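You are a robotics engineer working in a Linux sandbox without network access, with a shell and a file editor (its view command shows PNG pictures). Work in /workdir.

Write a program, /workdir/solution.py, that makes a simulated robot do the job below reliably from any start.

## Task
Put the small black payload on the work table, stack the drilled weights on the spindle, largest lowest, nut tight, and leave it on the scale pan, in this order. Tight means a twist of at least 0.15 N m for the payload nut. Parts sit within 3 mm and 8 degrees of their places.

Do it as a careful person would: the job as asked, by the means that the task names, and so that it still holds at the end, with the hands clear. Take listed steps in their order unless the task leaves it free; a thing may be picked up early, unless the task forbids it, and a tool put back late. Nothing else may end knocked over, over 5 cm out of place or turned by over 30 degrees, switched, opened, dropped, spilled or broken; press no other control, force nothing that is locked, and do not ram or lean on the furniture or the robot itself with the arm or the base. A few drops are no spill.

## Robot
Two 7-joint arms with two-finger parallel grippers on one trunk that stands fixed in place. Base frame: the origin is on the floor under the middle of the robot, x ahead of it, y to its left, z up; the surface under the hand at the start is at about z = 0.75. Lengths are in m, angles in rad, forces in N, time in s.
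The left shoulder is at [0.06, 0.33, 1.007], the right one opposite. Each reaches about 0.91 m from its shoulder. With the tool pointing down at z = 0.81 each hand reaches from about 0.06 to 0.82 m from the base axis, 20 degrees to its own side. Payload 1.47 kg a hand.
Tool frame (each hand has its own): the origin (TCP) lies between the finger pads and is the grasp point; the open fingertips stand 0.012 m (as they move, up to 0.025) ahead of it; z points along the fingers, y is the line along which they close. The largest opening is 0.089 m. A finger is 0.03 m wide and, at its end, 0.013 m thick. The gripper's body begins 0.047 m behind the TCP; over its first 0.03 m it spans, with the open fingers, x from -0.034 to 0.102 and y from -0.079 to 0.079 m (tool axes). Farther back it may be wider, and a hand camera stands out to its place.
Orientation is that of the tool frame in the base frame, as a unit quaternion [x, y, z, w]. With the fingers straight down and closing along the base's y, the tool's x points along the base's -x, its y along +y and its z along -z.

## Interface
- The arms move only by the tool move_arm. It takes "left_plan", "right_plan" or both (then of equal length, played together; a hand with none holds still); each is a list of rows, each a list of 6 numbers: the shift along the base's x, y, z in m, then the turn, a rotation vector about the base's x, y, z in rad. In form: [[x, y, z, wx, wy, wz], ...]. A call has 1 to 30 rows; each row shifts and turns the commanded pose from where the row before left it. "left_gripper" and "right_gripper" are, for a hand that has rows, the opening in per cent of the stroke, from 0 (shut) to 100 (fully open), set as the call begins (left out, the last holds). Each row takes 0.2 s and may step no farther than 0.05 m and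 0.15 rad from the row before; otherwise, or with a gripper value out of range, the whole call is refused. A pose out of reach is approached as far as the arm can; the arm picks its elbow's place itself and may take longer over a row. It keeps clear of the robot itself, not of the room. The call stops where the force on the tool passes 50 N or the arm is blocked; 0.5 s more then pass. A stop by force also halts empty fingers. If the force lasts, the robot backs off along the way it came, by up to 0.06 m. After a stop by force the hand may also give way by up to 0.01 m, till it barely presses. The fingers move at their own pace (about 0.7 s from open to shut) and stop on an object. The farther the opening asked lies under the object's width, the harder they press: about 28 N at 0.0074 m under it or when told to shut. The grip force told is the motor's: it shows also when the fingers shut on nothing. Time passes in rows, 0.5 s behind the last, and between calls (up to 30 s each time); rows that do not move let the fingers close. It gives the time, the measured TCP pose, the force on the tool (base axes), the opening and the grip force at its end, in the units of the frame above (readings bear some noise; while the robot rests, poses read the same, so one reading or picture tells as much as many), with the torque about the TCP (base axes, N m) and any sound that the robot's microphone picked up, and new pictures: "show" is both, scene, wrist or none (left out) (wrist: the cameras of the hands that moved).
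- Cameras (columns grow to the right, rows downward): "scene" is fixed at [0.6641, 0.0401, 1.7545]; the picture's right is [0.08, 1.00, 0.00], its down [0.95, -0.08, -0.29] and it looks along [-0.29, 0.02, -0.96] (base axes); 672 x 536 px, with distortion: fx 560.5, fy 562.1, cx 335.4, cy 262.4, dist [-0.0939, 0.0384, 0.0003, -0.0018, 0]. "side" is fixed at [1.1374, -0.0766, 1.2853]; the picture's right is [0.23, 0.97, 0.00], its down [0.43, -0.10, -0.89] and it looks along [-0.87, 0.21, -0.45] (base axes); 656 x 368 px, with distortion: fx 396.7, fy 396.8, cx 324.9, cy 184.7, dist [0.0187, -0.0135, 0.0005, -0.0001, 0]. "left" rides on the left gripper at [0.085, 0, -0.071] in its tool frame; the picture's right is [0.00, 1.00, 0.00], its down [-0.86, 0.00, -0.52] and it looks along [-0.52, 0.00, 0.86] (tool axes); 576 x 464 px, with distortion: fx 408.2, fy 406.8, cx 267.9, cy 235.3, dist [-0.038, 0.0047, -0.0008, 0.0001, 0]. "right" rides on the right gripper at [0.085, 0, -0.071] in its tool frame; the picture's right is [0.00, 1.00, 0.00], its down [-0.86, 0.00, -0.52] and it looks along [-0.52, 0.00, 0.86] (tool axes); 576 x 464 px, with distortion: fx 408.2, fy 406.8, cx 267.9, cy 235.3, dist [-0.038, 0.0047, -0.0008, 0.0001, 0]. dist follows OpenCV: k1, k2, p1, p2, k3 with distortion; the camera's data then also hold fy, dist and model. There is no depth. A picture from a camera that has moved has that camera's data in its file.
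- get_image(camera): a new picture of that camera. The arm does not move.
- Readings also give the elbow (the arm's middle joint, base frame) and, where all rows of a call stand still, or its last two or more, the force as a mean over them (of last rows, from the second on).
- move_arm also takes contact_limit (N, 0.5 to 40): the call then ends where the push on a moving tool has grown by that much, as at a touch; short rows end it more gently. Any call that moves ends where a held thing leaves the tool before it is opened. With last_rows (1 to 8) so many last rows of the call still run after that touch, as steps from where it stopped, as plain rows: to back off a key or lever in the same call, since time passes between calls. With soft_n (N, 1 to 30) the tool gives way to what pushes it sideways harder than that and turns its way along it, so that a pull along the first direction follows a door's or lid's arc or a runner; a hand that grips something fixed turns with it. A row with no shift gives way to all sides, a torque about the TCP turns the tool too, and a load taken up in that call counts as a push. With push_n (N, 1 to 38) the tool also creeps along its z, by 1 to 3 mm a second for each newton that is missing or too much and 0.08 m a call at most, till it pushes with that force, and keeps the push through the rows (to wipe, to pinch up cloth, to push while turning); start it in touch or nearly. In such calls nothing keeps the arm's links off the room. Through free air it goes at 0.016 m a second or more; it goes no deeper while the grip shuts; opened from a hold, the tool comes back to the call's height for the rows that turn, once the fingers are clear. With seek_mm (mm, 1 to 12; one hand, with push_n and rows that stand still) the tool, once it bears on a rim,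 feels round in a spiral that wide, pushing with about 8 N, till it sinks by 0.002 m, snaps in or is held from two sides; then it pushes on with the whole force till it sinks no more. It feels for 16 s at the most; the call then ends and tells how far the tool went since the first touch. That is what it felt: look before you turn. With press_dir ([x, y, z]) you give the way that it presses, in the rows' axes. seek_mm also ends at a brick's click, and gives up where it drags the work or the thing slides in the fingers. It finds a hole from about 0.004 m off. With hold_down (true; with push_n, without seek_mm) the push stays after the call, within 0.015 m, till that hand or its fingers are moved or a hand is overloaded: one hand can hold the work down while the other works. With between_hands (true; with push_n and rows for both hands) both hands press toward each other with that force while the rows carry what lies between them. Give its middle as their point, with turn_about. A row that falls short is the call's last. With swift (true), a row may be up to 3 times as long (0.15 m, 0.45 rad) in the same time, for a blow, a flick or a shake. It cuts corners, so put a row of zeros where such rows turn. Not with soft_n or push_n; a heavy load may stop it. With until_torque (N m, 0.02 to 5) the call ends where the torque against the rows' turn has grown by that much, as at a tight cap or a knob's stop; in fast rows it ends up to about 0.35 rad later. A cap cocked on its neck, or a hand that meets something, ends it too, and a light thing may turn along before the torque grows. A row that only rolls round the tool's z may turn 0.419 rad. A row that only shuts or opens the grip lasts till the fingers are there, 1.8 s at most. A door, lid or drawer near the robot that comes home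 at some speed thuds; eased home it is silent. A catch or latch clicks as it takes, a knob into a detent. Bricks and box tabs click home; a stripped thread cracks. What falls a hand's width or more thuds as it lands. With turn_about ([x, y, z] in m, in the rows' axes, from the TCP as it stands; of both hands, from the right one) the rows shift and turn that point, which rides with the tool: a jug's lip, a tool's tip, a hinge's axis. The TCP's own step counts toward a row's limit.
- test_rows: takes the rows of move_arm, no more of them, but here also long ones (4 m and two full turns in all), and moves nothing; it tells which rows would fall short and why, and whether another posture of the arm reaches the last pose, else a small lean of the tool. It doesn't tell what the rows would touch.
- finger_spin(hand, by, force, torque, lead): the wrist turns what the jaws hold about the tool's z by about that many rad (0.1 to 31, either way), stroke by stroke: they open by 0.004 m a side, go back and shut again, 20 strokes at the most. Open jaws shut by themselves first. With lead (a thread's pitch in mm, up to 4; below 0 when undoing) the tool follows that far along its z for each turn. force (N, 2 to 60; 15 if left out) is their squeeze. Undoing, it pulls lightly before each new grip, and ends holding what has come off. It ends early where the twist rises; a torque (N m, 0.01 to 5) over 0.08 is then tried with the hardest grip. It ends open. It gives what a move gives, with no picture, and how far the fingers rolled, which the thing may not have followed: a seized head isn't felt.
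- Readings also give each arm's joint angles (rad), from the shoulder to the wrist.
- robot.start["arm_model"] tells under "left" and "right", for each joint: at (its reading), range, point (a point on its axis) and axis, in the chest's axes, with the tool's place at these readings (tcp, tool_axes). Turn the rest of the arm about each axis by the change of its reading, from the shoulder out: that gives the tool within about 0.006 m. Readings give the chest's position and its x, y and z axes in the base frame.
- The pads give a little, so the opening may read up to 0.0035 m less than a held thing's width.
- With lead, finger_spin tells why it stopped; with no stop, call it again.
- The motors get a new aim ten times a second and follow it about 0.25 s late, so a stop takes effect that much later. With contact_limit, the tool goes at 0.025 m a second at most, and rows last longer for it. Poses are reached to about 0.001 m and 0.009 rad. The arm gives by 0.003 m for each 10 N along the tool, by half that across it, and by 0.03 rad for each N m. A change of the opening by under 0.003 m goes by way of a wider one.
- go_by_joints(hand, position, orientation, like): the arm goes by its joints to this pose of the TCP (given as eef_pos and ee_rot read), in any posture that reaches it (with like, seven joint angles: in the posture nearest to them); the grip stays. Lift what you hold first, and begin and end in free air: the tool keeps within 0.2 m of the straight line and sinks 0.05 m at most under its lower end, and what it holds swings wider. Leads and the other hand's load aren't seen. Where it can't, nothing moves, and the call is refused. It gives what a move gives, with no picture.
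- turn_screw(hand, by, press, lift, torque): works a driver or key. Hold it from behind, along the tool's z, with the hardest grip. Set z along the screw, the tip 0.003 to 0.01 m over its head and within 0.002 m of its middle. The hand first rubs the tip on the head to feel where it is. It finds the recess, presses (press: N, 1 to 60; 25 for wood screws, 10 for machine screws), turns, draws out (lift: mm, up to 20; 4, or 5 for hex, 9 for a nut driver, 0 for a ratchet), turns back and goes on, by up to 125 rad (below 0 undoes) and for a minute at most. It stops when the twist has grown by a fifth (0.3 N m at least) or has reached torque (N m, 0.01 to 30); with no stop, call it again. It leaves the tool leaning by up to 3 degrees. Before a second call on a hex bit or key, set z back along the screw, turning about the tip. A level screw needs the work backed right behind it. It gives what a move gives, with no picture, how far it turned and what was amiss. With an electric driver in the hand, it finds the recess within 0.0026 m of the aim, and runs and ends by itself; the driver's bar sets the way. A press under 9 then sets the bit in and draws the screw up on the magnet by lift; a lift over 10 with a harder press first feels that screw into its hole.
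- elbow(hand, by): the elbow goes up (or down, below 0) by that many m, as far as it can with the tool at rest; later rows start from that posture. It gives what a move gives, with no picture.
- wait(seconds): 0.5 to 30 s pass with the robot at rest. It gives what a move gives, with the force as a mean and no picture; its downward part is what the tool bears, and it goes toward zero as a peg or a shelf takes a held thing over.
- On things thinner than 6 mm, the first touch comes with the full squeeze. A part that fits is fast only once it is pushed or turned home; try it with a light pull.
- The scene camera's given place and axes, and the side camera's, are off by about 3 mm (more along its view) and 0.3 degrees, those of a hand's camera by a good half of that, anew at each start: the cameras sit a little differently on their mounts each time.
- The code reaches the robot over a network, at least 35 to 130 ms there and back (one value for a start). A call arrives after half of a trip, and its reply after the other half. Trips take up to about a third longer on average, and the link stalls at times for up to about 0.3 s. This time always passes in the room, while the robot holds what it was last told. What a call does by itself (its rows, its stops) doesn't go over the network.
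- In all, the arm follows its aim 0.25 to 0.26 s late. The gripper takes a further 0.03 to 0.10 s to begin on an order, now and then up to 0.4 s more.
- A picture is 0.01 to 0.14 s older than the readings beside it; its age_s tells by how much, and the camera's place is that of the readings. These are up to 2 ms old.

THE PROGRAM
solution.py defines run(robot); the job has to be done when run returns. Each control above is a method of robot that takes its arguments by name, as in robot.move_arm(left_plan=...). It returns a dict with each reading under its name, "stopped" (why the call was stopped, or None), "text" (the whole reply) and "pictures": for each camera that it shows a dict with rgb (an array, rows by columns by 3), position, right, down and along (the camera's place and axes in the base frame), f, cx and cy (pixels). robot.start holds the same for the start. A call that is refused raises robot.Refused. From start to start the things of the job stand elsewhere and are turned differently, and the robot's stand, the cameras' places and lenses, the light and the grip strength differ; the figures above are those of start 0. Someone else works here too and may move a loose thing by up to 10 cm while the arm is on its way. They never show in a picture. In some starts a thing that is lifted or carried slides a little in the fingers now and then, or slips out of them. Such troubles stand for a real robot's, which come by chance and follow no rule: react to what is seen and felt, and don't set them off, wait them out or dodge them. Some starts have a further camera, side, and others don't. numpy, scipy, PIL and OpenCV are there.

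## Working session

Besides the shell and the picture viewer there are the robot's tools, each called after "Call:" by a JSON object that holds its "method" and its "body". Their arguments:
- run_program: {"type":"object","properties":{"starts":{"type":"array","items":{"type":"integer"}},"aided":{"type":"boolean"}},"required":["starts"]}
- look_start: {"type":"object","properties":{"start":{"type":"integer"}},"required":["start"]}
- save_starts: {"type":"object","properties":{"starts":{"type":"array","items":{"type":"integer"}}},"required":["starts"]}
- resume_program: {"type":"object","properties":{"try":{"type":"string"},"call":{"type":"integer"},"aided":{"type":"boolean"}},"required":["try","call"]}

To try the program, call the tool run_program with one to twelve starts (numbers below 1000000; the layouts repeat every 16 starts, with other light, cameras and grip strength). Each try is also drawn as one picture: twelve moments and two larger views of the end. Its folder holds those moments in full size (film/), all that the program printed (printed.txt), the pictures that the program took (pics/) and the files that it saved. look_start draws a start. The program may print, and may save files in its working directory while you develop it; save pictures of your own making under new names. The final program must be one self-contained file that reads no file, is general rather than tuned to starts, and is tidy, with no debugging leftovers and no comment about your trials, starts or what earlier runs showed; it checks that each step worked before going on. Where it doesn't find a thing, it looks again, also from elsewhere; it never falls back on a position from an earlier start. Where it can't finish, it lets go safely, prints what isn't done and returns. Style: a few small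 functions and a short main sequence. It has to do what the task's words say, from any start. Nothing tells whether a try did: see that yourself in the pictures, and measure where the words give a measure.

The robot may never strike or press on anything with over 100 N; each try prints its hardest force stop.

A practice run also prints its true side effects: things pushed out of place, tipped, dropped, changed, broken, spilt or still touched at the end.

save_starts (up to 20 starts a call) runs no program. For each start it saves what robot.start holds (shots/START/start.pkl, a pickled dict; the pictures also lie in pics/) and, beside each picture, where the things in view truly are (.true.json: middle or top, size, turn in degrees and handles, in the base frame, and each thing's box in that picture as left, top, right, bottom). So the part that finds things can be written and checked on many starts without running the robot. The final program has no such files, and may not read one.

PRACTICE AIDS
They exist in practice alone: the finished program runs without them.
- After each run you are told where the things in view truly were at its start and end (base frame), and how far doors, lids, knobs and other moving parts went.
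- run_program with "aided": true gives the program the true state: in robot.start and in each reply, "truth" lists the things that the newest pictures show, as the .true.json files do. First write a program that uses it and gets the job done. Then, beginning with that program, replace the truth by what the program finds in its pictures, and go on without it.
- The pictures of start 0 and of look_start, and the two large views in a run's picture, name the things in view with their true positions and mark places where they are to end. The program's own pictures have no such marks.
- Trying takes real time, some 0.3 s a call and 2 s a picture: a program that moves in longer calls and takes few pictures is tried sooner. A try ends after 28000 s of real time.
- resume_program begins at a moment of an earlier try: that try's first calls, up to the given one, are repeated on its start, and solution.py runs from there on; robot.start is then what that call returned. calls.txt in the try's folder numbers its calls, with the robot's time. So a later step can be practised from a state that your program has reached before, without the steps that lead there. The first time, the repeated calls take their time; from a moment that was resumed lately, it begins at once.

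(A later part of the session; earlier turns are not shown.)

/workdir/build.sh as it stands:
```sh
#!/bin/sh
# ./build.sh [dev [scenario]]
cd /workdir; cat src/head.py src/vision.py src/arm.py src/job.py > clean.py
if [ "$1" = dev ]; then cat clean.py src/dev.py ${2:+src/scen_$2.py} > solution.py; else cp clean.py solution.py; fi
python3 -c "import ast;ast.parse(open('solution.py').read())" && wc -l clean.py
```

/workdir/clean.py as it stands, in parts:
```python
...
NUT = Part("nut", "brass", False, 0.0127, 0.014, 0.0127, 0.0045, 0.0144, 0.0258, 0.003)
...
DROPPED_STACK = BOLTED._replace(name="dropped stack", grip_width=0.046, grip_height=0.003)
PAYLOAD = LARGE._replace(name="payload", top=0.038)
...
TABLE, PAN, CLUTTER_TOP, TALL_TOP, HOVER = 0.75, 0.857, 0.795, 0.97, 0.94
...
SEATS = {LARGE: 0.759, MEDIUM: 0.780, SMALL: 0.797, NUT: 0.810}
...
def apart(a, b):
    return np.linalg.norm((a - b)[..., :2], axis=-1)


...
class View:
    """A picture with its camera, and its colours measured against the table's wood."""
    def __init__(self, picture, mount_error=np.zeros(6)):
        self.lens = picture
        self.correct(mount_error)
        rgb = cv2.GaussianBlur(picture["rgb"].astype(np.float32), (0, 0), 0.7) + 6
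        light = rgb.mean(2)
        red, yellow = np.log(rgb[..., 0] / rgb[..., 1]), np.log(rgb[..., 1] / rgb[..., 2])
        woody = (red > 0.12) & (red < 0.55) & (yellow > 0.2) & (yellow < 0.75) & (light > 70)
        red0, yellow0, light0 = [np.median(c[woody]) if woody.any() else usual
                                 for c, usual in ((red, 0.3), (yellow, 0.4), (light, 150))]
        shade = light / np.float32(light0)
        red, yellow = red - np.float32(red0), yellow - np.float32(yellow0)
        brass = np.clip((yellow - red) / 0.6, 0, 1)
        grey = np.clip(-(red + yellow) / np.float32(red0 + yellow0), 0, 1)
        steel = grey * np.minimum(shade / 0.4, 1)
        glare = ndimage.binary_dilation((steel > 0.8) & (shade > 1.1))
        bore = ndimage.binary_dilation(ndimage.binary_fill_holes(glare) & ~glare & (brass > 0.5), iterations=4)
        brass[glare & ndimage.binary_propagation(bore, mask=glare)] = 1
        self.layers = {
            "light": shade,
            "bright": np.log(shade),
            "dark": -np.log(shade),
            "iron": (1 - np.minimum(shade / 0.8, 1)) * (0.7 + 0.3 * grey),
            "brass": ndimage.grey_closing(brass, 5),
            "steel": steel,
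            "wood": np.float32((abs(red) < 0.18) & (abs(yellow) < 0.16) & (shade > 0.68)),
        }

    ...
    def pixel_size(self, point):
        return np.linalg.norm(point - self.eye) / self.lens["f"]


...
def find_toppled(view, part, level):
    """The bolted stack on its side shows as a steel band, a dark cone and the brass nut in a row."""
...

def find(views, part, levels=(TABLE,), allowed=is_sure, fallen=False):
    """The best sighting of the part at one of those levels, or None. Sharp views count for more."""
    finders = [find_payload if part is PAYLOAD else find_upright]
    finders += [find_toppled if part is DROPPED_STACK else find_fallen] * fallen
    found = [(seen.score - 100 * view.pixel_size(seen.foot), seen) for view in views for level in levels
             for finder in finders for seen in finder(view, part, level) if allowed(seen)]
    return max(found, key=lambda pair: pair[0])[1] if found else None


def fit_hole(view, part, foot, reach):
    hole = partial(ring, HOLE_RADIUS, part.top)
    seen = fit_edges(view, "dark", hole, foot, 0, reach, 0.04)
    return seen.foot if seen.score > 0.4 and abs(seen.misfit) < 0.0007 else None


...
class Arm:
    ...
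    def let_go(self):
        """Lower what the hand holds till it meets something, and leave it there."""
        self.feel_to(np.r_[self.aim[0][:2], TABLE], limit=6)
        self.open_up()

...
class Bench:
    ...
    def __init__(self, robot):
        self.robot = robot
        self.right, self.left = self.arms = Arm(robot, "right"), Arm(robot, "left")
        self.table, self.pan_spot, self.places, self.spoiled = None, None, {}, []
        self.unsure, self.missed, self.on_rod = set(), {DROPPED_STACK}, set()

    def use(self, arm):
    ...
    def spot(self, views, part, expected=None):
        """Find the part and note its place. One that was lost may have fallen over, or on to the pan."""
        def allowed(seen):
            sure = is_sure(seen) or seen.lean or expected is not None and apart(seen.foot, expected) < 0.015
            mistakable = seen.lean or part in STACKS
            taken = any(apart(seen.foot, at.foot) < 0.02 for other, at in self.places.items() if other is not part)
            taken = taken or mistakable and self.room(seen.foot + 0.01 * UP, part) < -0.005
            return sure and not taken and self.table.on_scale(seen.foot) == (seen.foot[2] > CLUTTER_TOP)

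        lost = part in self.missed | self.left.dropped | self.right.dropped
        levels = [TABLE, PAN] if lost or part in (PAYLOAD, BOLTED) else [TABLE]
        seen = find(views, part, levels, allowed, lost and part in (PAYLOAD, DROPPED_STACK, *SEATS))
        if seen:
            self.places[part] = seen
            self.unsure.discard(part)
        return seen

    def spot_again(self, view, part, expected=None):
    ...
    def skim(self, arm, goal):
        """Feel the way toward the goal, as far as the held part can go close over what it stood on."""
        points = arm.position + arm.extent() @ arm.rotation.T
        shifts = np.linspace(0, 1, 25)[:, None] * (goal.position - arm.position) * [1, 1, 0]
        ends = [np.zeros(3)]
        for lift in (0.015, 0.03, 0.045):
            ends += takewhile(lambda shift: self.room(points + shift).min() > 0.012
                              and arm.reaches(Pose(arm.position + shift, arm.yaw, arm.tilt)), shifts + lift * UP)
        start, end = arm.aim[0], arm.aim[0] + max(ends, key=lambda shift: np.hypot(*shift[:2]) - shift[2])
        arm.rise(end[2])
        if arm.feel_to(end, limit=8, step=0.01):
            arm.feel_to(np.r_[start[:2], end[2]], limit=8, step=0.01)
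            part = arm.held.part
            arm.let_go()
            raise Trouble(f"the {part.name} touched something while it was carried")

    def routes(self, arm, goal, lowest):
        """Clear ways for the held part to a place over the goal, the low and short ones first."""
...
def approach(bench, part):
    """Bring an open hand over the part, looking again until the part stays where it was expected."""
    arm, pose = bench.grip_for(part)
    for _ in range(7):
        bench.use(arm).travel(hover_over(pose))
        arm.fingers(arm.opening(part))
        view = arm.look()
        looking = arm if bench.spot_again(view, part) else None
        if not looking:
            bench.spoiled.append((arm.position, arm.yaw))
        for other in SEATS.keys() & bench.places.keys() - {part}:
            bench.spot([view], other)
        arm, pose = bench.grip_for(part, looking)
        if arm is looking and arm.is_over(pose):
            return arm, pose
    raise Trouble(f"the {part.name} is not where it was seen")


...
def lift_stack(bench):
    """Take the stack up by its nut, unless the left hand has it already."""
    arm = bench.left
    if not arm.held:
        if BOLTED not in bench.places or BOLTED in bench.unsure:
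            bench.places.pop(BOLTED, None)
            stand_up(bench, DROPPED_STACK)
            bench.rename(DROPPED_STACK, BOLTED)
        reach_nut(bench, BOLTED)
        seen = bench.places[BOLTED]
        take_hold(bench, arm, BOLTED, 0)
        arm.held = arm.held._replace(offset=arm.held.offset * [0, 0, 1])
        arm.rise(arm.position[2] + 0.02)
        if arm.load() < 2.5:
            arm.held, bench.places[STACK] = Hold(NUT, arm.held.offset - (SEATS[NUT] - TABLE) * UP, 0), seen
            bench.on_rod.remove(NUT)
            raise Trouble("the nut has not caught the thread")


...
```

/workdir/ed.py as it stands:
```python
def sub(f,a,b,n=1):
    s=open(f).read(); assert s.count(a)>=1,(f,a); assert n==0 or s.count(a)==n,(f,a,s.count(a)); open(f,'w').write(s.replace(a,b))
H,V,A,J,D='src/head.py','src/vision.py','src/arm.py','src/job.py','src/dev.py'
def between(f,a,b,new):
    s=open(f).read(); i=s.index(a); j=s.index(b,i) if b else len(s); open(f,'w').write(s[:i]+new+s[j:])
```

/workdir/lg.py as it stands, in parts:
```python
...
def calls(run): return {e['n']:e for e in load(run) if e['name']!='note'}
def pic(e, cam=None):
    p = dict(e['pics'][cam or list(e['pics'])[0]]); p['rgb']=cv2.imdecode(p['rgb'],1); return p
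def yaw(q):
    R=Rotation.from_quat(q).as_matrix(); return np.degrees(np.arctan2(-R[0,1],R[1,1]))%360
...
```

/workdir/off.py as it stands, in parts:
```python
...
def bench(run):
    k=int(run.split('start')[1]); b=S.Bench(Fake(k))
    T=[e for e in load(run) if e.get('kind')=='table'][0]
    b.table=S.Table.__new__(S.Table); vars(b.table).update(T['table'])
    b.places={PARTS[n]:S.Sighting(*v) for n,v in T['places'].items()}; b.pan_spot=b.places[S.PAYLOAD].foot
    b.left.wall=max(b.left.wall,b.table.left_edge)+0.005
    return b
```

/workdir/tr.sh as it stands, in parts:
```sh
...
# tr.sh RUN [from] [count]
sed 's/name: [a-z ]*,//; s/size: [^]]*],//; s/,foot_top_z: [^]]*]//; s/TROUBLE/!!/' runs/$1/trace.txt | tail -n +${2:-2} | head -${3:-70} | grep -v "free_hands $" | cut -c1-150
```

Call:
{"method": "run_program", "body": {"starts": [64,65,66,67,70,74,78,79], "aided": true}}

```text
start 64: the program ran to its end; ended at 504 s after 247 calls; force stops 0; side effects: none; picture: runs/035_start64/film.png
truly, at the start (base frame, m): small black payload middle [0.493, 0.222, 0.875], turned 9.0 degrees; work table top [0.657, -0.15, 0.75], turned 0.0 degrees; scale pan top [0.496, 0.227, 0.857], turned 1.0 degrees; payload spindle middle [0.253, 0.024, 0.785], turned -87.0 degrees; large drilled weight middle [0.364, -0.011, 0.76], turned -25.0 degrees; medium drilled weight middle [0.614, 0.081, 0.758], turned 144.0 degrees; small drilled weight middle [0.477, 0.005, 0.756], turned -152.0 degrees; payload nut middle [0.619, -0.069, 0.757], turned 48.0 degrees; two kilo iron weight middle [0.382, 0.218, 0.879], turned 37.0 degrees; steel scale pan middle [0.44, 0.226, 0.851], turned 1.0 degrees; scale power switch middle [0.324, 0.187, 0.805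], turned to 12.0 degrees (shut -12.0, open 12.0); bench scale middle [0.441, 0.199, 0.802], turned 1.0 degrees; zero key middle [0.488, 0.096, 0.821], slid to -0.0 (shut 0.0, open 0.001); tare key middle [0.506, 0.096, 0.821], slid to -0.0 (shut 0.0, open 0.001); pieces key middle [0.483, 0.081, 0.809], slid to -0.0 (shut 0.0, open 0.001); unit key middle [0.524, 0.097, 0.821], slid to -0.0 (shut 0.0, open 0.001)
truly, at the end (base frame, m): small black payload middle [0.64, 0.219, 0.768], turned 9.0 degrees; scale pan top [0.496, 0.227, 0.857], turned 1.0 degrees; payload spindle middle [0.491, 0.222, 0.892], turned -17.0 degrees; large drilled weight middle [0.491, 0.222, 0.877], turned 25.0 degrees; medium drilled weight middle [0.491, 0.221, 0.896], turned 153.0 degrees; small drilled weight middle [0.49, 0.223, 0.911], turned 165.0 degrees; payload nut middle [0.491, 0.222, 0.924], turned 87.0 degrees; lid middle [0.27, -0.485, 0.96], turned -55.0 degrees; water bottle middle [0.27, -0.485, 0.856], turned -55.0 degrees; ballast tub middle [0.378, -0.462, 0.793], turned 28.0 degrees; jar lid middle [0.585, -0.415, 0.834], turned -35.0 degrees; lab beaker middle [0.418, -0.312, 0.797], turned 65.0 degrees; unit key middle [0.524, 0.097, 0.821], slid to -0.0 (shut 0.0, open 0.001)
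truly, parts that move: scale power switch turns from -12 (shut) to 12 (open) degrees: 12 at the start, 12 to 12 on the way, 12 at the end; zero key slides from 0 (shut) to 1 (open) mm: -0 at the start, -0 to -0 on the way, -0 at the end; tare key slides from 0 (shut) to 1 (open) mm: -0 at the start, -0 to -0 on the way, -0 at the end; pieces key slides from 0 (shut) to 1 (open) mm: -0 at the start, -0 to -0 on the way, -0 at the end; unit key slides from 0 (shut) to 1 (open) mm: -0 at the start, -0 to -0 on the way, -0 at the end; memory plus key slides from 0 (shut) to 1 (open) mm: -0 at the start, -0 to -0 on the way, -0 at the end; cal key slides from 0 (shut) to 1 (open) mm: -0 at the start, -0 to -0 on the way, -0 at the end; weight case lid turns from 0 (shut) to 105 (open) degrees: -0 at the start, -0 to -0 on the way, -0 at the end
The nut is tight: 0.24 N m.
Done.

start 65: the program ran to its end; ended at 564 s after 310 calls; force stops 0; side effects: none; picture: runs/035_start65/film.png
truly, at the start (base frame, m): small black payload middle [0.662, 0.182, 0.875], turned 13.0 degrees; scale pan top [0.665, 0.186, 0.857], turned 5.0 degrees; payload spindle middle [0.415, 0.111, 0.785], turned 2.0 degrees; large drilled weight middle [0.42, -0.033, 0.76], turned 83.0 degrees; medium drilled weight middle [0.511, -0.038, 0.758], turned 174.0 degrees; small drilled weight middle [0.725, -0.133, 0.756], turned -4.0 degrees; payload nut middle [0.613, -0.087, 0.757], turned -92.0 degrees; two kilo iron weight middle [0.551, 0.171, 0.879], turned 40.0 degrees; scale power switch middle [0.495, 0.136, 0.805], turned to 12.0 degrees (shut -12.0, open 12.0); steel scale pan middle [0.609, 0.182, 0.851], turned 5.0 degrees; one kilo iron weight middle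 [0.45, -0.186, 0.773], turned 4.0 degrees; bench scale middle [0.611, 0.155, 0.802], turned 5.0 degrees; five hundred gram iron weight middle [0.546, -0.178, 0.769], turned -6.0 degrees; wooden weight tray middle [0.54, -0.185, 0.758], turned 0.0 degrees; zero key middle [0.664, 0.055, 0.821], slid to -0.0 (shut 0.0, open 0.001); pieces key middle [0.66, 0.04, 0.809], slid to -0.0 (shut 0.0, open 0.001)
truly, at the end (base frame, m): small black payload middle [0.427, 0.208, 0.768], turned 133.0 degrees; scale pan top [0.665, 0.186, 0.857], turned 5.0 degrees; payload spindle middle [0.664, 0.181, 0.892], turned 141.0 degrees; large drilled weight middle [0.665, 0.181, 0.877], turned -136.0 degrees; medium drilled weight middle [0.665, 0.182, 0.896], turned 5.0 degrees; small drilled weight middle [0.665, 0.181, 0.911], turned -7.0 degrees; payload nut middle [0.664, 0.181, 0.924], turned 24.0 degrees; lid middle [0.42, -0.535, 0.96], turned -55.0 degrees; water bottle middle [0.42, -0.535, 0.856], turned -55.0 degrees; two kilo iron weight middle [0.551, 0.171, 0.879], turned 40.0 degrees; steel scale pan middle [0.609, 0.182, 0.851], turned 5.0 degrees; zero key middle [0.664, 0.055, 0.821], slid to -0.0 (shut 0.0, open 0.001); tare key middle [0.682, 0.057, 0.821], slid to -0.0 (shut 0.0, open 0.001); unit key middle [0.7, 0.058, 0.821], slid to -0.0 (shut 0.0, open 0.001); pieces key middle [0.66, 0.04, 0.809], slid to -0.0 (shut 0.0, open 0.001); memory plus key middle [0.678, 0.041, 0.809], slid to -0.0 (shut 0.0, open 0.001)
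truly, parts that move: scale power switch turns from -12 (shut) to 12 (open) degrees: 12 at the start, 12 to 12 on the way, 12 at the end; zero key slides from 0 (shut) to 1 (open) mm: -0 at the start, -0 to -0 on the way, -0 at the end; pieces key slides from 0 (shut) to 1 (open) mm: -0 at the start, -0 to -0 on the way, -0 at the end; tare key slides from 0 (shut) to 1 (open) mm: -0 at the start, -0 to -0 on the way, -0 at the end; unit key slides from 0 (shut) to 1 (open) mm: -0 at the start, -0 to -0 on the way, -0 at the end; memory plus key slides from 0 (shut) to 1 (open) mm: -0 at the start, -0 to -0 on the way, -0 at the end; cal key slides from 0 (shut) to 1 (open) mm: -0 at the start, -0 to -0 on the way, -0 at the end; weight case lid turns from 0 (shut) to 105 (open) degrees: -0 at the start, -0 to -0 on the way, -0 at the end
The nut is tight: 0.20 N m.
Done.

start 66: the program ran to its end; ended at 530 s after 265 calls; force stops 0; side effects: none; picture: runs/035_start66/film.png
truly, at the start (base frame, m): small black payload middle [0.59, 0.218, 0.875], turned 12.0 degrees; scale pan top [0.594, 0.223, 0.857], turned 4.0 degrees; payload spindle middle [0.553, -0.05, 0.785], turned -127.0 degrees; large drilled weight middle [0.452, -0.011, 0.76], turned -137.0 degrees; medium drilled weight middle [0.721, 0.062, 0.758], turned -130.0 degrees; small drilled weight middle [0.727, -0.103, 0.756], turned -105.0 degrees; payload nut middle [0.381, -0.034, 0.757], turned -44.0 degrees; two kilo iron weight middle [0.48, 0.209, 0.879], turned 40.0 degrees; scale power switch middle [0.423, 0.175, 0.805], turned to 12.0 degrees (shut -12.0, open 12.0); steel scale pan middle [0.538, 0.219, 0.851], turned 4.0 degrees; bench scale middle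 [0.54, 0.193, 0.802], turned 4.0 degrees; one kilo iron weight middle [0.4, -0.186, 0.773], turned 4.0 degrees; zero key middle [0.591, 0.092, 0.821], slid to -0.0 (shut 0.0, open 0.001); five hundred gram iron weight middle [0.496, -0.178, 0.769], turned -6.0 degrees; pieces key middle [0.587, 0.077, 0.809], slid to -0.0 (shut 0.0, open 0.001); tare key middle [0.609, 0.093, 0.821], slid to -0.0 (shut 0.0, open 0.001)
truly, at the end (base frame, m): small black payload middle [0.736, 0.22, 0.768], turned 12.0 degrees; scale pan top [0.594, 0.223, 0.857], turned 4.0 degrees; payload spindle middle [0.595, 0.222, 0.892], turned -79.0 degrees; large drilled weight middle [0.595, 0.223, 0.877], turned -91.0 degrees; medium drilled weight middle [0.595, 0.223, 0.896], turned -90.0 degrees; small drilled weight middle [0.595, 0.222, 0.911], turned 105.0 degrees; payload nut middle [0.595, 0.222, 0.924], turned -31.0 degrees; lid middle [0.37, -0.535, 0.96], turned -55.0 degrees; water bottle middle [0.37, -0.535, 0.856], turned -55.0 degrees; two kilo iron weight middle [0.48, 0.209, 0.879], turned 40.0 degrees; steel scale pan middle [0.538, 0.219, 0.851], turned 4.0 degrees; unit key middle [0.627, 0.094, 0.821], slid to -0.0 (shut 0.0, open 0.001); tare key middle [0.609, 0.093, 0.821], slid to -0.0 (shut 0.0, open 0.001); zero key middle [0.591, 0.092, 0.821], slid to -0.0 (shut 0.0, open 0.001); ballast tub middle [0.478, -0.512, 0.793], turned 28.0 degrees; cal key middle [0.623, 0.079, 0.809], slid to -0.0 (shut 0.0, open 0.001)
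truly, parts that move: scale power switch turns from -12 (shut) to 12 (open) degrees: 12 at the start, 12 to 12 on the way, 12 at the end; zero key slides from 0 (shut) to 1 (open) mm: -0 at the start, -0 to -0 on the way, -0 at the end; pieces key slides from 0 (shut) to 1 (open) mm: -0 at the start, -0 to -0 on the way, -0 at the end; tare key slides from 0 (shut) to 1 (open) mm: -0 at the start, -0 to -0 on the way, -0 at the end; unit key slides from 0 (shut) to 1 (open) mm: -0 at the start, -0 to -0 on the way, -0 at the end; cal key slides from 0 (shut) to 1 (open) mm: -0 at the start, -0 to -0 on the way, -0 at the end; memory plus key slides from 0 (shut) to 1 (open) mm: -0 at the start, -0 to -0 on the way, -0 at the end; weight case lid turns from 0 (shut) to 105 (open) degrees: -0 at the start, -0 to -0 on the way, -0 at the end
Could not put the medium weight on the spindle: the fingers missed the medium weight.
The nut is tight: 0.23 N m.
Done.

start 67: the program ran to its end; ended at 609 s after 302 calls; force stops 0; side effects: none; picture: runs/035_start67/film.png
truly, at the start (base frame, m): small black payload middle [0.512, 0.266, 0.875], turned 9.0 degrees; work table top [0.707, -0.15, 0.75], turned 0.0 degrees; scale pan top [0.516, 0.271, 0.857], turned 1.0 degrees; payload spindle middle [0.376, -0.003, 0.785], turned -121.0 degrees; large drilled weight middle [0.289, 0.192, 0.76], turned -21.0 degrees; medium drilled weight middle [0.538, 0.043, 0.758], turned -12.0 degrees; small drilled weight middle [0.684, 0.056, 0.756], turned 106.0 degrees; payload nut middle [0.672, -0.08, 0.757], turned 146.0 degrees; two kilo iron weight middle [0.401, 0.262, 0.879], turned 37.0 degrees; steel scale pan middle [0.46, 0.27, 0.851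], turned 1.0 degrees; scale power switch middle [0.343, 0.231, 0.805], turned to 12.0 degrees (shut -12.0, open 12.0); one kilo iron weight middle [0.35, -0.136, 0.773], turned 4.0 degrees; five hundred gram iron weight middle [0.446, -0.128, 0.769], turned -6.0 degrees; zero key middle [0.507, 0.14, 0.821], slid to -0.0 (shut 0.0, open 0.001); bench scale middle [0.46, 0.243, 0.802], turned 1.0 degrees; wooden weight tray middle [0.44, -0.135, 0.758], turned 0.0 degrees
truly, at the end (base frame, m): small black payload middle [0.66, 0.268, 0.768], turned 9.0 degrees; work table top [0.707, -0.15, 0.75], turned 0.0 degrees; scale pan top [0.516, 0.271, 0.857], turned 1.0 degrees; payload spindle middle [0.516, 0.268, 0.892], turned -62.0 degrees; large drilled weight middle [0.515, 0.269, 0.877], turned 36.0 degrees; medium drilled weight middle [0.516, 0.269, 0.896], turned 48.0 degrees; small drilled weight middle [0.516, 0.269, 0.911], turned 148.0 degrees; payload nut middle [0.516, 0.268, 0.924], turned 176.0 degrees; lid middle [0.32, -0.485, 0.96], turned -55.0 degrees; water bottle middle [0.32, -0.485, 0.856], turned -55.0 degrees; ballast tub middle [0.428, -0.462, 0.793], turned 28.0 degrees; unit key middle [0.542, 0.14, 0.821], slid to -0.0 (shut 0.0, open 0.001); tare key middle [0.524, 0.14, 0.821], slid to -0.0 (shut 0.0, open 0.001); lab beaker middle [0.468, -0.312, 0.797], turned 65.0 degrees
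truly, parts that move: scale power switch turns from -12 (shut) to 12 (open) degrees: 12 at the start, 12 to 12 on the way, 12 at the end; zero key slides from 0 (shut) to 1 (open) mm: -0 at the start, -0 to -0 on the way, -0 at the end; tare key slides from 0 (shut) to 1 (open) mm: -0 at the start, -0 to -0 on the way, -0 at the end; pieces key slides from 0 (shut) to 1 (open) mm: -0 at the start, -0 to -0 on the way, -0 at the end; unit key slides from 0 (shut) to 1 (open) mm: -0 at the start, -0 to -0 on the way, -0 at the end; memory plus key slides from 0 (shut) to 1 (open) mm: -0 at the start, -0 to -0 on the way, -0 at the end; cal key slides from 0 (shut) to 1 (open) mm: -0 at the start, -0 to -0 on the way, -0 at the end; weight case lid turns from 0 (shut) to 105 (open) degrees: -0 at the start, -0 to -0 on the way, -0 at the end
Could not put the large weight on the spindle: the fingers missed the large weight.
Could not put the large weight on the spindle: the large weight sits badly in the fingers.
The nut is tight: 0.24 N m.
Done.

start 70: the program ran to its end; ended at 474 s after 243 calls; force stops 0; side effects: none; picture: runs/035_start70/film.png
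truly, at the start (base frame, m): small black payload middle [0.555, 0.187, 0.875], turned 14.0 degrees; work table top [0.707, -0.2, 0.75], turned 0.0 degrees; scale pan top [0.559, 0.191, 0.857], turned 6.0 degrees; payload spindle middle [0.486, -0.041, 0.785], turned -158.0 degrees; large drilled weight middle [0.383, -0.067, 0.76], turned 19.0 degrees; medium drilled weight middle [0.675, 0.019, 0.758], turned 76.0 degrees; small drilled weight middle [0.3, -0.064, 0.756], turned -168.0 degrees; payload nut middle [0.557, -0.056, 0.757], turned 70.0 degrees; two kilo iron weight middle [0.445, 0.174, 0.879], turned 42.0 degrees; steel scale pan middle [0.503, 0.186, 0.851], turned 6.0 degrees; scale power switch middle [0.389, 0.138, 0.805], turned to 12.0 degrees (shut -12.0, open 12.0); bench scale middle [0.506, 0.159, 0.802], turned 6.0 degrees; one kilo iron weight middle [0.35, -0.186, 0.773], turned 4.0 degrees; zero key middle [0.56, 0.06, 0.821], slid to -0.0 (shut 0.0, open 0.001); five hundred gram iron weight middle [0.446, -0.178, 0.769], turned -6.0 degrees; tare key middle [0.578, 0.062, 0.821], slid to -0.0 (shut 0.0, open 0.001)
truly, at the end (base frame, m): small black payload middle [0.704, 0.156, 0.768], turned 14.0 degrees; work table top [0.707, -0.2, 0.75], turned 0.0 degrees; scale pan top [0.559, 0.191, 0.857], turned 6.0 degrees; payload spindle middle [0.556, 0.186, 0.892], turned -112.0 degrees; large drilled weight middle [0.556, 0.187, 0.877], turned 64.0 degrees; medium drilled weight middle [0.556, 0.186, 0.896], turned 95.0 degrees; small drilled weight middle [0.556, 0.187, 0.911], turned 34.0 degrees; payload nut middle [0.556, 0.186, 0.924], turned 85.0 degrees; lid middle [0.32, -0.535, 0.96], turned -55.0 degrees; water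 bottle middle [0.32, -0.535, 0.856], turned -55.0 degrees; two kilo iron weight middle [0.445, 0.174, 0.879], turned 42.0 degrees; steel scale pan middle [0.503, 0.186, 0.851], turned 6.0 degrees; ballast tub middle [0.428, -0.512, 0.793], turned 28.0 degrees; lab beaker middle [0.468, -0.362, 0.797], turned 65.0 degrees; unit key middle [0.596, 0.064, 0.821], slid to -0.0 (shut 0.0, open 0.001); tare key middle [0.578, 0.062, 0.821], slid to -0.0 (shut 0.0, open 0.001)
truly, parts that move: scale power switch turns from -12 (shut) to 12 (open) degrees: 12 at the start, 12 to 12 on the way, 12 at the end; zero key slides from 0 (shut) to 1 (open) mm: -0 at the start, -0 to -0 on the way, -0 at the end; tare key slides from 0 (shut) to 1 (open) mm: -0 at the start, -0 to -0 on the way, -0 at the end; pieces key slides from 0 (shut) to 1 (open) mm: -0 at the start, -0 to -0 on the way, -0 at the end; unit key slides from 0 (shut) to 1 (open) mm: -0 at the start, -0 to -0 on the way, -0 at the end; memory plus key slides from 0 (shut) to 1 (open) mm: -0 at the start, -0 to -0 on the way, -0 at the end; cal key slides from 0 (shut) to 1 (open) mm: -0 at the start, -0 to -0 on the way, -0 at the end; weight case lid turns from 0 (shut) to 105 (open) degrees: -0 at the start, -0 to -0 on the way, -0 at the end
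The nut is tight: 0.25 N m.
Done.

start 74: the program ran to its end; ended at 582 s after 299 calls; force stops 0; side effects: none; picture: runs/035_start74/film.png
truly, at the start (base frame, m): small black payload middle [0.59, 0.223, 0.875], turned 8.0 degrees; scale pan top [0.594, 0.227, 0.857], turned 0.0 degrees; payload spindle middle [0.369, 0.135, 0.785], turned 54.0 degrees; large drilled weight middle [0.444, 0.007, 0.76], turned 113.0 degrees; medium drilled weight middle [0.595, -0.008, 0.758], turned 21.0 degrees; small drilled weight middle [0.695, 0.142, 0.756], turned 91.0 degrees; payload nut middle [0.365, -0.014, 0.757], turned -174.0 degrees; two kilo iron weight middle [0.479, 0.221, 0.879], turned 36.0 degrees; one kilo iron weight middle [0.4, -0.136, 0.773], turned 4.0 degrees; scale power switch middle [0.42, 0.191, 0.805], turned to 12.0 degrees (shut -12.0, open 12.0); steel scale pan middle [0.538, 0.227, 0.851], turned 0.0 degrees; five hundred gram iron weight middle [0.496, -0.128, 0.769], turned -6.0 degrees; wooden weight tray middle [0.49, -0.135, 0.758], turned 0.0 degrees; steel weighing bowl middle [0.4, -0.3, 0.774], turned 0.0 degrees; two hundred gram iron weight middle [0.568, -0.16, 0.766], turned 10.0 degrees; hundred gram iron weight middle [0.568, -0.106, 0.764], turned -12.0 degrees
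truly, at the end (base frame, m): small black payload middle [0.734, 0.236, 0.768], turned 8.0 degrees; scale pan top [0.594, 0.227, 0.857], turned 0.0 degrees; payload spindle middle [0.592, 0.225, 0.892], turned -67.0 degrees; large drilled weight middle [0.591, 0.225, 0.877], turned -31.0 degrees; medium drilled weight middle [0.592, 0.225, 0.896], turned -164.0 degrees; small drilled weight middle [0.592, 0.225, 0.911], turned 94.0 degrees; payload nut middle [0.592, 0.225, 0.924], turned 36.0 degrees; lid middle [0.37, -0.485, 0.96], turned -55.0 degrees; water bottle middle [0.37, -0.485, 0.856], turned -55.0 degrees; two kilo iron weight middle [0.479, 0.221, 0.879], turned 36.0 degrees; steel scale pan middle [0.538, 0.227, 0.851], turned 0.0 degrees; unit key middle [0.618, 0.097, 0.821], slid to -0.0 (shut 0.0, open 0.001); tare key middle [0.6, 0.097, 0.821], slid to -0.0 (shut 0.0, open 0.001); zero key middle [0.582, 0.097, 0.821], slid to -0.0 (shut 0.0, open 0.001); ballast tub middle [0.478, -0.462, 0.793], turned 28.0 degrees; cal key middle [0.613, 0.082, 0.809], slid to -0.0 (shut 0.0, open 0.001)
truly, parts that move: scale power switch turns from -12 (shut) to 12 (open) degrees: 12 at the start, 12 to 12 on the way, 12 at the end; zero key slides from 0 (shut) to 1 (open) mm: -0 at the start, -0 to -0 on the way, -0 at the end; pieces key slides from 0 (shut) to 1 (open) mm: -0 at the start, -0 to -0 on the way, -0 at the end; tare key slides from 0 (shut) to 1 (open) mm: -0 at the start, -0 to -0 on the way, -0 at the end; unit key slides from 0 (shut) to 1 (open) mm: -0 at the start, -0 to -0 on the way, -0 at the end; cal key slides from 0 (shut) to 1 (open) mm: -0 at the start, -0 to -0 on the way, -0 at the end; memory plus key slides from 0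 (shut) to 1 (open) mm: -0 at the start, -0 to -0 on the way, -0 at the end
The nut is tight: 0.22 N m.
Done.

start 78: the program ran to its end; ended at 1451 s after 631 calls; force stops 0; side effects: none; picture: runs/035_start78/film.png
truly, at the start (base frame, m): small black payload middle [0.502, 0.333, 0.875], turned -4.0 degrees; work table top [0.707, -0.05, 0.75], turned 0.0 degrees; scale pan top [0.506, 0.337, 0.857], turned -12.0 degrees; payload spindle middle [0.37, 0.1, 0.785], turned -170.0 degrees; large drilled weight middle [0.442, 0.083, 0.76], turned 5.0 degrees; medium drilled weight middle [0.595, 0.081, 0.758], turned 167.0 degrees; small drilled weight middle [0.637, 0.238, 0.756], turned 95.0 degrees; payload nut middle [0.536, 0.102, 0.757], turned -136.0 degrees; one kilo iron weight middle [0.35, -0.036, 0.773], turned 4.0 degrees; five hundred gram iron weight middle [0.446, -0.028, 0.769], turned -6.0 degrees; wooden weight tray middle [0.44, -0.035, 0.758], turned 0.0 degrees; lab beaker middle [0.468, -0.212, 0.797], turned 65.0 degrees; two kilo iron weight middle [0.392, 0.355, 0.879], turned 24.0 degrees; lid middle [0.32, -0.385, 0.96], turned -55.0 degrees; two hundred gram iron weight middle [0.518, -0.06, 0.766], turned 10.0 degrees; steel weighing bowl middle [0.35, -0.2, 0.774], turned 0.0 degrees
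truly, at the end (base frame, m): small black payload middle [0.643, 0.341, 0.768], turned -4.0 degrees; scale pan top [0.506, 0.337, 0.857], turned -12.0 degrees; payload spindle middle [0.497, 0.327, 0.892], turned 122.0 degrees; large drilled weight middle [0.498, 0.326, 0.877], turned -64.0 degrees; medium drilled weight middle [0.498, 0.326, 0.896], turned 99.0 degrees; small drilled weight middle [0.498, 0.326, 0.911], turned 17.0 degrees; payload nut middle [0.497, 0.327, 0.924], turned 127.0 degrees; lid middle [0.32, -0.385, 0.96], turned -55.0 degrees; water bottle middle [0.32, -0.385, 0.856], turned -55.0 degrees; pencil middle [0.351, -0.599, 0.825], turned 1.0 degrees; ballast tub middle [0.428, -0.362, 0.793], turned 28.0 degrees; pen pot middle [0.335, -0.6, 0.799], turned 0.0 degrees
truly, parts that move: zero key slides from 0 (shut) to 1 (open) mm: -0 at the start, -0 to -0 on the way, -0 at the end; scale power switch turns from -12 (shut) to 12 (open) degrees: 12 at the start, 12 to 12 on the way, 12 at the end; tare key slides from 0 (shut) to 1 (open) mm: -0 at the start, -0 to -0 on the way, -0 at the end; pieces key slides from 0 (shut) to 1 (open) mm: -0 at the start, -0 to -0 on the way, -0 at the end; memory plus key slides from 0 (shut) to 1 (open) mm: -0 at the start, -0 to -0 on the way, -0 at the end; cal key slides from 0 (shut) to 1 (open) mm: -0 at the start, -0 to -0 on the way, -0 at the end; weight case lid turns from 0 (shut) to 105 (open) degrees: -0 at the start, -0 to -0 on the way, -0 at the end; unit key slides from 0 (shut) to 1 (open) mm: -0 at the start, -0 to -0 on the way, -0 at the end
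Could not tighten the nut: the bolted stack slipped out of the fingers.
Could not tighten the nut: the dropped stack touched something while it was carried.
Could not tighten the nut: the dropped stack is not where it was seen.
Could not tighten the nut: the dropped stack is not where it was seen.
Could not tighten the nut: the dropped stack slipped out of the fingers.
The nut is tight: 0.25 N m.
Done.

start 79: the program ran to its end; ended at 541 s after 257 calls; force stops 0; side effects: none; picture: runs/035_start79/film.png
truly, at the start (base frame, m): small black payload middle [0.508, 0.28, 0.875], turned 10.0 degrees; scale pan top [0.511, 0.284, 0.857], turned 2.0 degrees; payload spindle middle [0.261, 0.047, 0.785], turned -88.0 degrees; large drilled weight middle [0.362, 0.057, 0.76], turned -53.0 degrees; medium drilled weight middle [0.541, 0.066, 0.758], turned -61.0 degrees; small drilled weight middle [0.647, 0.141, 0.756], turned -14.0 degrees; payload nut middle [0.448, 0.037, 0.757], turned 167.0 degrees; two kilo iron weight middle [0.396, 0.275, 0.879], turned 38.0 degrees; steel scale pan middle [0.455, 0.283, 0.851], turned 2.0 degrees; bench scale middle [0.456, 0.256, 0.802], turned 2.0 degrees; scale power switch middle [0.339, 0.243, 0.805], turned to 12.0 degrees (shut -12.0, open 12.0); zero key middle [0.504, 0.154, 0.821], slid to -0.0 (shut 0.0, open 0.001); tare key middle [0.522, 0.154, 0.821], slid to -0.0 (shut 0.0, open 0.001); unit key middle [0.54, 0.155, 0.821], slid to -0.0 (shut 0.0, open 0.001); five hundred gram iron weight middle [0.396, -0.078, 0.769], turned -6.0 degrees; pieces key middle [0.499, 0.139, 0.809], slid to -0.0 (shut 0.0, open 0.001)
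truly, at the end (base frame, m): small black payload middle [0.656, 0.285, 0.768], turned 9.0 degrees; work table top [0.657, -0.1, 0.75], turned 0.0 degrees; scale pan top [0.511, 0.284, 0.857], turned 2.0 degrees; payload spindle middle [0.509, 0.279, 0.892], turned -14.0 degrees; large drilled weight middle [0.509, 0.28, 0.877], turned 34.0 degrees; medium drilled weight middle [0.508, 0.279, 0.896], turned 6.0 degrees; small drilled weight middle [0.509, 0.28, 0.911], turned 14.0 degrees; payload nut middle [0.509, 0.279, 0.924], turned -154.0 degrees; lid middle [0.27, -0.435, 0.96], turned -55.0 degrees; water bottle middle [0.27, -0.435, 0.856], turned -55.0 degrees; ballast tub middle [0.378, -0.412, 0.793], turned 28.0 degrees; pencil middle [0.301, -0.649, 0.825], turned 1.0 degrees; jar lid middle [0.585, -0.365, 0.834], turned -35.0 degrees; unit key middle [0.54, 0.155, 0.821], slid to -0.0 (shut 0.0, open 0.001); tare key middle [0.522, 0.154, 0.821], slid to -0.0 (shut 0.0, open 0.001)
truly, parts that move: scale power switch turns from -12 (shut) to 12 (open) degrees: 12 at the start, 12 to 12 on the way, 12 at the end; zero key slides from 0 (shut) to 1 (open) mm: -0 at the start, -0 to -0 on the way, -0 at the end; tare key slides from 0 (shut) to 1 (open) mm: -0 at the start, -0 to -0 on the way, -0 at the end; unit key slides from 0 (shut) to 1 (open) mm: -0 at the start, -0 to -0 on the way, -0 at the end; pieces key slides from 0 (shut) to 1 (open) mm: -0 at the start, -0 to -0 on the way, -0 at the end; memory plus key slides from 0 (shut) to 1 (open) mm: -0 at the start, -0 to -0 on the way, -0 at the end; cal key slides from 0 (shut) to 1 (open) mm: -0 at the start, -0 to -0 on the way, -0 at the end; weight case lid turns from 0 (shut) to 105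 (open) degrees: -0 at the start, -0 to -0 on the way, -0 at the end
The nut is tight: 0.25 N m.
Done.
```

```bash
cd /workdir; cp -r src src_v6; awk '/turn_nut/{f=1} f' runs/035_start78/trace.txt | sed 's/name: [a-z ]*,//; s/size: [^]]*],//; s/,foot_top_z: [^]]*]//; s/TROUBLE/!!/; s/np.float32//' | grep -v "skim\|free_hands $" | cut -c1-140 | head -44; grep -h "twist" runs/035_*/trace.txt | tr '\n' ';'
```

```text
251 t526 turn_nut 
258 t542 reach_nut ([-0.3,0.9],0.0,0)
259 t544 take_hold (bol,[0.1,-0.4,87.2],([-0.3,0.9],0.0,0))
263 t550 tighten !! the bolted stack slipped out of the fingers
307 t661 approach (dro,l,([0.357,0.095,0.779]),yaw,265,tilt,16,room,14.4,([-2.6,-22.9],10.0,103),lean,104,(0.31))
311 t673 take_hold (dro,[-15.5,-0.5,24.5],([-2.6,-22.9],10.0,103))
316 t692 turn_over !! the dropped stack touched something while it was carried
316 t692 tighten !! the dropped stack touched something while it was carried
427 t958 approach !! the dropped stack is not where it was seen
427 t958 tighten !! the dropped stack is not where it was seen
526 t1220 approach !! the dropped stack is not where it was seen
526 t1220 tighten !! the dropped stack is not where it was seen
530 t1235 approach (dro,l,([0.358,0.101,0.776]),yaw,85,tilt,0,room,52.0,([-0.6,-22.9],10.0,103),lean,104,(0.32))
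534 t1248 take_hold (dro,[15.4,-0.0,25.3],([-0.6,-22.9],10.0,103))
   route [[0.29,0.1]] foot z 0.81 cpu 0.0
544 t1264 turn_over ((1.8),{centre: [0.293,0.098,0.772],yaw: 108.0,tilt: 103})
547 t1271 approach (dro,l,([0.291,0.097,0.779]),yaw,195,tilt,-16,room,16.0,([-22.4,-6.7],10.0,103),lean,104,(0.34))
551 t1283 take_hold (dro,[-13.3,0.3,33.3],([-22.4,-6.7],10.0,103))
   route [[0.64,0.13]] foot z 0.81 cpu 0.0
  ! 553 move_arm stopped in row 2 (left hand): the held thing left the tool; the commanded pose is now the measured one []
553 t1290 turn_over !! the dropped stack slipped out of the fingers
553 t1290 tighten !! the dropped stack slipped out of the fingers
569 t1322 approach (dro,l,([0.285,0.103,0.779]),yaw,200,tilt,-16,room,8.0,([-26.9,-8.2],10.0,103),lean,104,(0.24))
573 t1334 take_hold (dro,[-12.6,-0.2,33.7],([-26.9,-8.2],10.0,103))
   route [[0.64,0.13]] foot z 0.877 cpu 5.1
592 t1370 turn_over (0.0,{centre: [0.626,0.125,0.785],yaw: 142.0,tilt: 0})
595 t1374 approach (dro,l,([0.626,0.125,0.776]),yaw,220,tilt,0,room,33.0,([-0.2,0.4],0.0,0),lean,0,(0.81))
601 t1387 reach_nut ([-0.8,0.1],0.0,0)
602 t1389 take_hold (bol,[-0.1,-0.0,87.5],([-0.8,0.1],0.0,0))
   route [[0.45,0.0]] foot z 0.95 cpu 0.0
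619 t1418 twist 0.248
623 t1424 tighten 
   route [[0.5,0.33]] foot z 0.966 cpu 0.0
630 t1448 leave_on_pan 
cpu 377
235 t474 twist 0.245;266 t506 twist 0.062;298 t534 twist 0.202;253 t500 twist 0.235;290 t579 twist 0.242;231 t445 twist 0.25;287 t550 twist 0.215;619 t1418 twist 0.248;245 t508 twist 0.25;
```

```bash
cd /workdir && cat > /tmp/d.py <<'E'
from lg import *
import clean as S
C=calls('035_start78'); ims=[]
for n in range(300,365):
    e=C.get(n)
    if not e or not e['pics']: continue
    cam=list(e['pics'])[0]; pos=e['r'].get(cam+'_eef_pos')
    if cam=='scene' or pos[2]>1.0 and len(ims)>=2: 
        continue
    v=S.View(pic(e)); t=e['truth'].get('payload spindle')
    out=[(s.foot[:2].round(3).tolist(),round(float(s.score),2),round(np.degrees(s.yaw))) for s in S.find_toppled(v,S.DROPPED_STACK,S.TABLE)]
    print(n,cam,pos,round(yaw(e['r'][cam+'_ee_rot'])),out,t and t['centre'][:2])
    if pos[2]<1.0: ims.append(cv2.resize(pic(e)['rgb'][...,::-1],(432,348)))
ims=ims[:6]+[ims[0]*0]*(6-len(ims[:6]))
cv2.imwrite('viz/dbg.png',np.vstack([np.hstack(ims[:3]),np.hstack(ims[3:6])]))
E
./py /tmp/d.py; python3 lg.py 035_start78 259 264 l | cut -c1-190;  python3 lg.py 035_start78 311 316 l | cut -c1-190
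```

```text
301 left [0.6802, 0.0501, 1.0397] 180 [] [0.359, 0.109]
303 left [0.5997, 0.2004, 1.0796] 180 [([0.364, 0.088], 0.25, 85)] [0.359, 0.109]
307 left [0.3553, 0.0931, 0.9398] 265 [([0.356, 0.09], 0.31, 85)] [0.359, 0.109]
321 right [0.3001, 0.0199, 1.0401] 270 [([0.356, 0.086], 0.23, 90)] [0.357, 0.109]
323 right [0.4999, -0.0603, 1.0401] 180 [] [0.357, 0.109]
326 left [0.6796, 0.05, 1.0399] 180 [] [0.357, 0.109]
328 left [0.6, 0.2, 1.0806] 180 [([0.362, 0.088], 0.25, 85)] [0.357, 0.109]
333 right [0.7617, -0.0621, 0.9399] 360 [] [0.357, 0.109]
347 right [0.762, -0.0624, 0.9397] 180 [] [0.357, 0.109]
361 right [0.7618, -0.0722, 0.94] 240 [] [0.357, 0.109]
259 t543.5 move [('l',1,[0.0,0.0,0.0,0.0,0.0,0.0])] {'left_gripper': 0.0} |l [0.3809,0.095,0.8372] y298.5 F[-0.5,0.0,0.4] T[0.01,-0.01,0.04] w0.0257 g27.7
260 t544.4 move [('l',1,[0.0,0.0,0.0193,0.0,0.0,0.0])]  |l [0.3803,0.0955,0.8557] y298.5 F[0.3,-0.2,-6.0] T[0.0,-0.03,0.01] w0.0257 g27.8
261 t545.5 move [('l',3,[0.0,0.0,0.0,0.0,0.0,0.0])]  |l [0.3805,0.0953,0.8557] y298.5 F[-0.5,-0.2,-5.9] T[-0.01,-0.01,0.01] w0.0257 g28.2
262 t546.7 move [('l',2,[0.0,0.0,0.045,0.0,0.0,0.0])]  |l [0.3798,0.0955,0.902] y298.7 F[0.7,-1.0,-4.0] T[0.01,0.02,-0.02] w0.0257 g28.0
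263 t550.5 move [('l',12,[0.0695,-0.0953,0.0,0.0,0.0,0.0])] {'contact_limit': 8} |l [0.4248,0.0348,0.9014] y298.5 F[0.4,-0.3,-0.7] T[-0.02,-0.03,0.02] w0.0 g15.3 STOP
264 t551.5 move [('l',1,[0.0,0.0,0.0,0.0,0.0,0.0])] {'left_gripper': 10.12373453318335} |l [0.4249,0.0347,0.9013] y298.5 F[0.7,0.0,-0.5] T[0.0,0.03,0.01] w0.0082 g0.0
311 t673.2 move [('l',1,[0.0,0.0,0.0,0.0,0.0,0.0])] {'left_gripper': 0.0} |l [0.3576,0.0942,0.7778] y264.8 F[-0.1,-0.4,0.3] T[0.02,-0.05,0.01] w0.0531 g27.1
312 t677.4 move [('l',2,[0.0,0.0,0.03,0.0,0.0,0.0])]  |l [0.3571,0.0943,0.8084] y264.8 F[0.3,-0.3,-5.3] T[-0.04,0.03,-0.01] w0.0531 g27.5
313 t683.5 move [('l',19,[0.1792,0.0339,0.0,0.0,0.0,0.0])] {'contact_limit': 8} |l [0.4827,0.114,0.8102] y264.5 F[-0.6,-2.3,-4.0] T[-0.05,0.0,0.03] w0.0531 g27.6 STOP
314 t689.2 move [('l',13,[-0.1255,-0.0194,-0.0008,0.0,0.0,0.0])] {'contact_limit': 8} |l [0.3561,0.0949,0.8081] y264.5 F[1.2,0.6,-5.3] T[-0.05,-0.01,0.02] w0.0531 g27.9
315 t691.3 move [('l',12,[0.0,0.0,-0.0594,0.0,0.0,0.0])] {'contact_limit': 6} |l [0.3565,0.0944,0.778] y264.6 F[-1.1,0.3,-3.8] T[0.02,0.01,0.0] w0.0531 g27.9 STOP
316 t692.3 move [('l',1,[0.0,0.0,0.0,0.0,0.0,0.0])] {'left_gripper': 69.74128233970754} |l [0.3566,0.0943,0.7781] y264.6 F[0.0,0.0,-0.4] T[0.02,-0.03,0.04] w0.0622 g0.1
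```

View /workdir/viz/dbg.png

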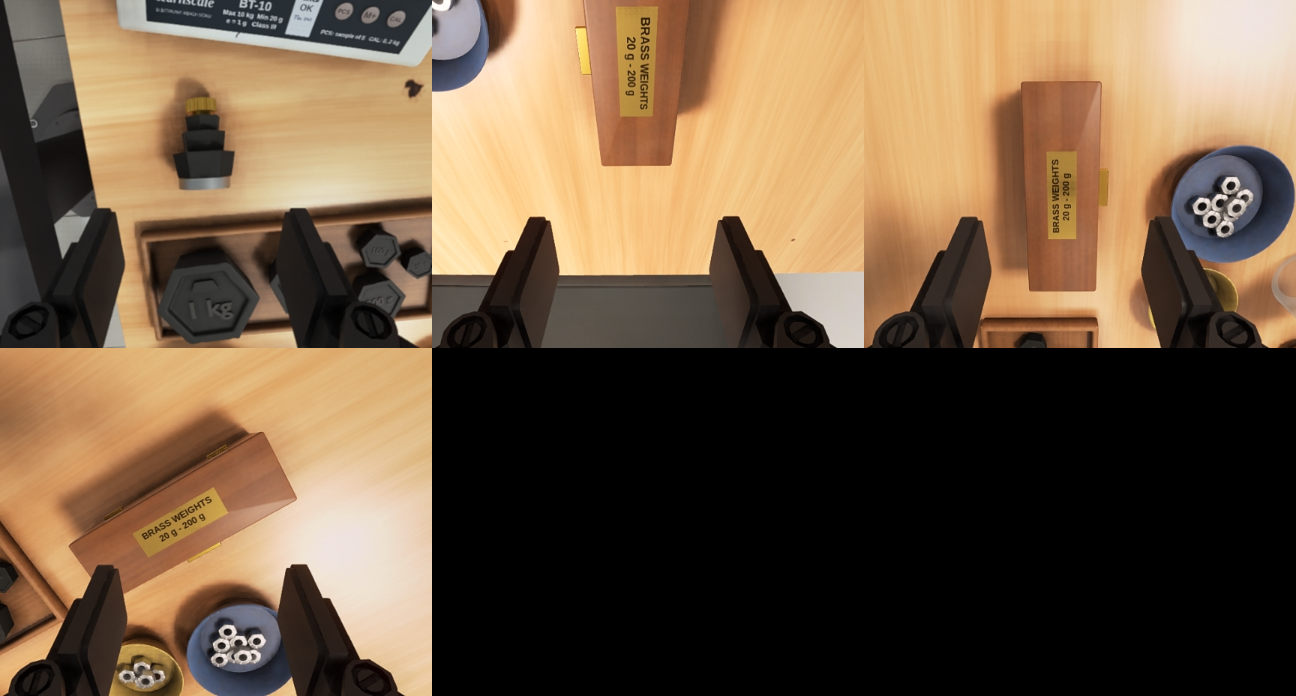

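```bash
cd /workdir && cat src/scen_nut.py; cat src/scen_lay.py; cat > /tmp/x.py <<'E'
from ed import *
between(V, 'def find(views', 'def fit_hole(', '''def find(views, part, levels=(TABLE,), allowed=is_sure, fallen=False, doubt=lambda seen: 0):
    """The best sighting of the part at one of those levels, or None. Sharp views count for more."""
    finders = [find_payload if part is PAYLOAD else find_upright]
    finders += [find_toppled if part is DROPPED_STACK else find_fallen] * fallen
    found = [(seen.score - 100 * view.pixel_size(seen.foot) - doubt(seen), seen) for view in views for level in levels
             for finder in finders for seen in finder(view, part, level) if allowed(seen)]
    return max(found, key=lambda pair: pair[0])[1] if found else None


''')
sub(J, '''        seen = find(views, part, levels, allowed, lost and part in (PAYLOAD, DROPPED_STACK, *SEATS))
        if seen:
            self.places[part] = seen
            self.unsure.discard(part)
        return seen
''', '''        seen = find(views, part, levels, allowed, lost and part in (PAYLOAD, DROPPED_STACK, *SEATS),
                    doubt=lambda seen: 0.25 * sum(apart(at, seen.foot) < 0.03 for at in self.blanks))
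        if seen:
            self.places[part] = seen._replace(lean=seen.lean or np.pi * (part in self.upside_down))
            self.unsure.discard(part)
        return seen
''')
sub(J, '''        self.table, self.pan_spot, self.places, self.spoiled = None, None, {}, []
        self.unsure, self.missed, self.on_rod = set(), {DROPPED_STACK}, set()
''', '''        self.table, self.pan_spot, self.places, self.spoiled, self.blanks = None, None, {}, [], []
        self.unsure, self.missed, self.on_rod, self.upside_down = set(), {DROPPED_STACK}, set(), set()
''')
sub(J, '''            bench.spoiled.append((arm.position, arm.yaw))
        for other''', '''            bench.spoiled.append((arm.position, arm.yaw))
            bench.blanks.append(arm.position)
        for other''')
sub(J, '''    arm.let_go()
    for stage in stages[::-1]''', '''    arm.let_go()
    if len(stages) > 1:
        bench.upside_down.discard(part)
    for stage in stages[::-1]''')
sub(J, '''            bench.on_rod.remove(NUT)
''', '''            bench.on_rod.remove(NUT)
            bench.upside_down |= {NUT} & (bench.left.dropped | bench.right.dropped)
''')
E
./py /tmp/x.py
```

```text
def _flip(bench, part):
    bench.missed.add(part)
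    for k in range(4):
        approach(bench, part)
        seen = bench.places[part]
        if _TRUTH['payload nut']['tilt'] > 170: return
        bench.places[part] = seen._replace(lean=np.pi) if not seen.lean else seen._replace(foot=seen.foot + (part.height) * unit(seen.yaw), yaw=seen.yaw + np.pi)
        arm, pose = bench.grip_for(part)
        bench.use(arm).travel(hover_over(pose))
        turn_over(bench, arm, part, pose)
_cp = clear_pan
def clear_pan(bench):
    _cp(bench); _flip(bench, NUT); _say(_TRUTH['payload nut'])


def _lay(bench, part, times):
    bench.missed.add(part)
    for k in range(times):
        approach(bench, part)
        seen = bench.places[part]
        if seen.lean > 2: return
        bench.places[part] = seen._replace(lean=np.pi) if not seen.lean else seen._replace(foot=seen.foot + (part.height) * unit(seen.yaw), yaw=seen.yaw + np.pi)
        arm, pose = bench.grip_for(part)
        bench.use(arm).travel(hover_over(pose))
        turn_over(bench, arm, part, pose)
def _run(robot):
    bench = Bench(robot)
    look_around(bench)
    clear_pan(bench)
    k = int(bench.pan_spot[0] * 1000)
    for j, part in enumerate((PAYLOAD, LARGE, MEDIUM, SMALL, NUT)):
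        _say('=====', part.name)
        if not succeeds(bench, 'lay ' + part.name, lambda b: _lay(b, part, 2)): succeeds(bench, 'free', free_hands)
        _say('   --')
        for _ in range(2):
            if succeeds(bench, 'right ' + part.name, lambda b: set_down(b, pick(b, part), TABLE)): break
            succeeds(bench, 'free', free_hands)
        _say('   end', _TRUTH[_NAMES[part.name]])
```

```bash
cd /workdir && sed -i "s/_cp(bench); _flip(bench, NUT); _say/_cp(bench); _flip(bench, NUT); bench.left.dropped.add(NUT); _say/" src/scen_nut.py && ./build.sh dev nut
```

```text
1150 clean.py
```

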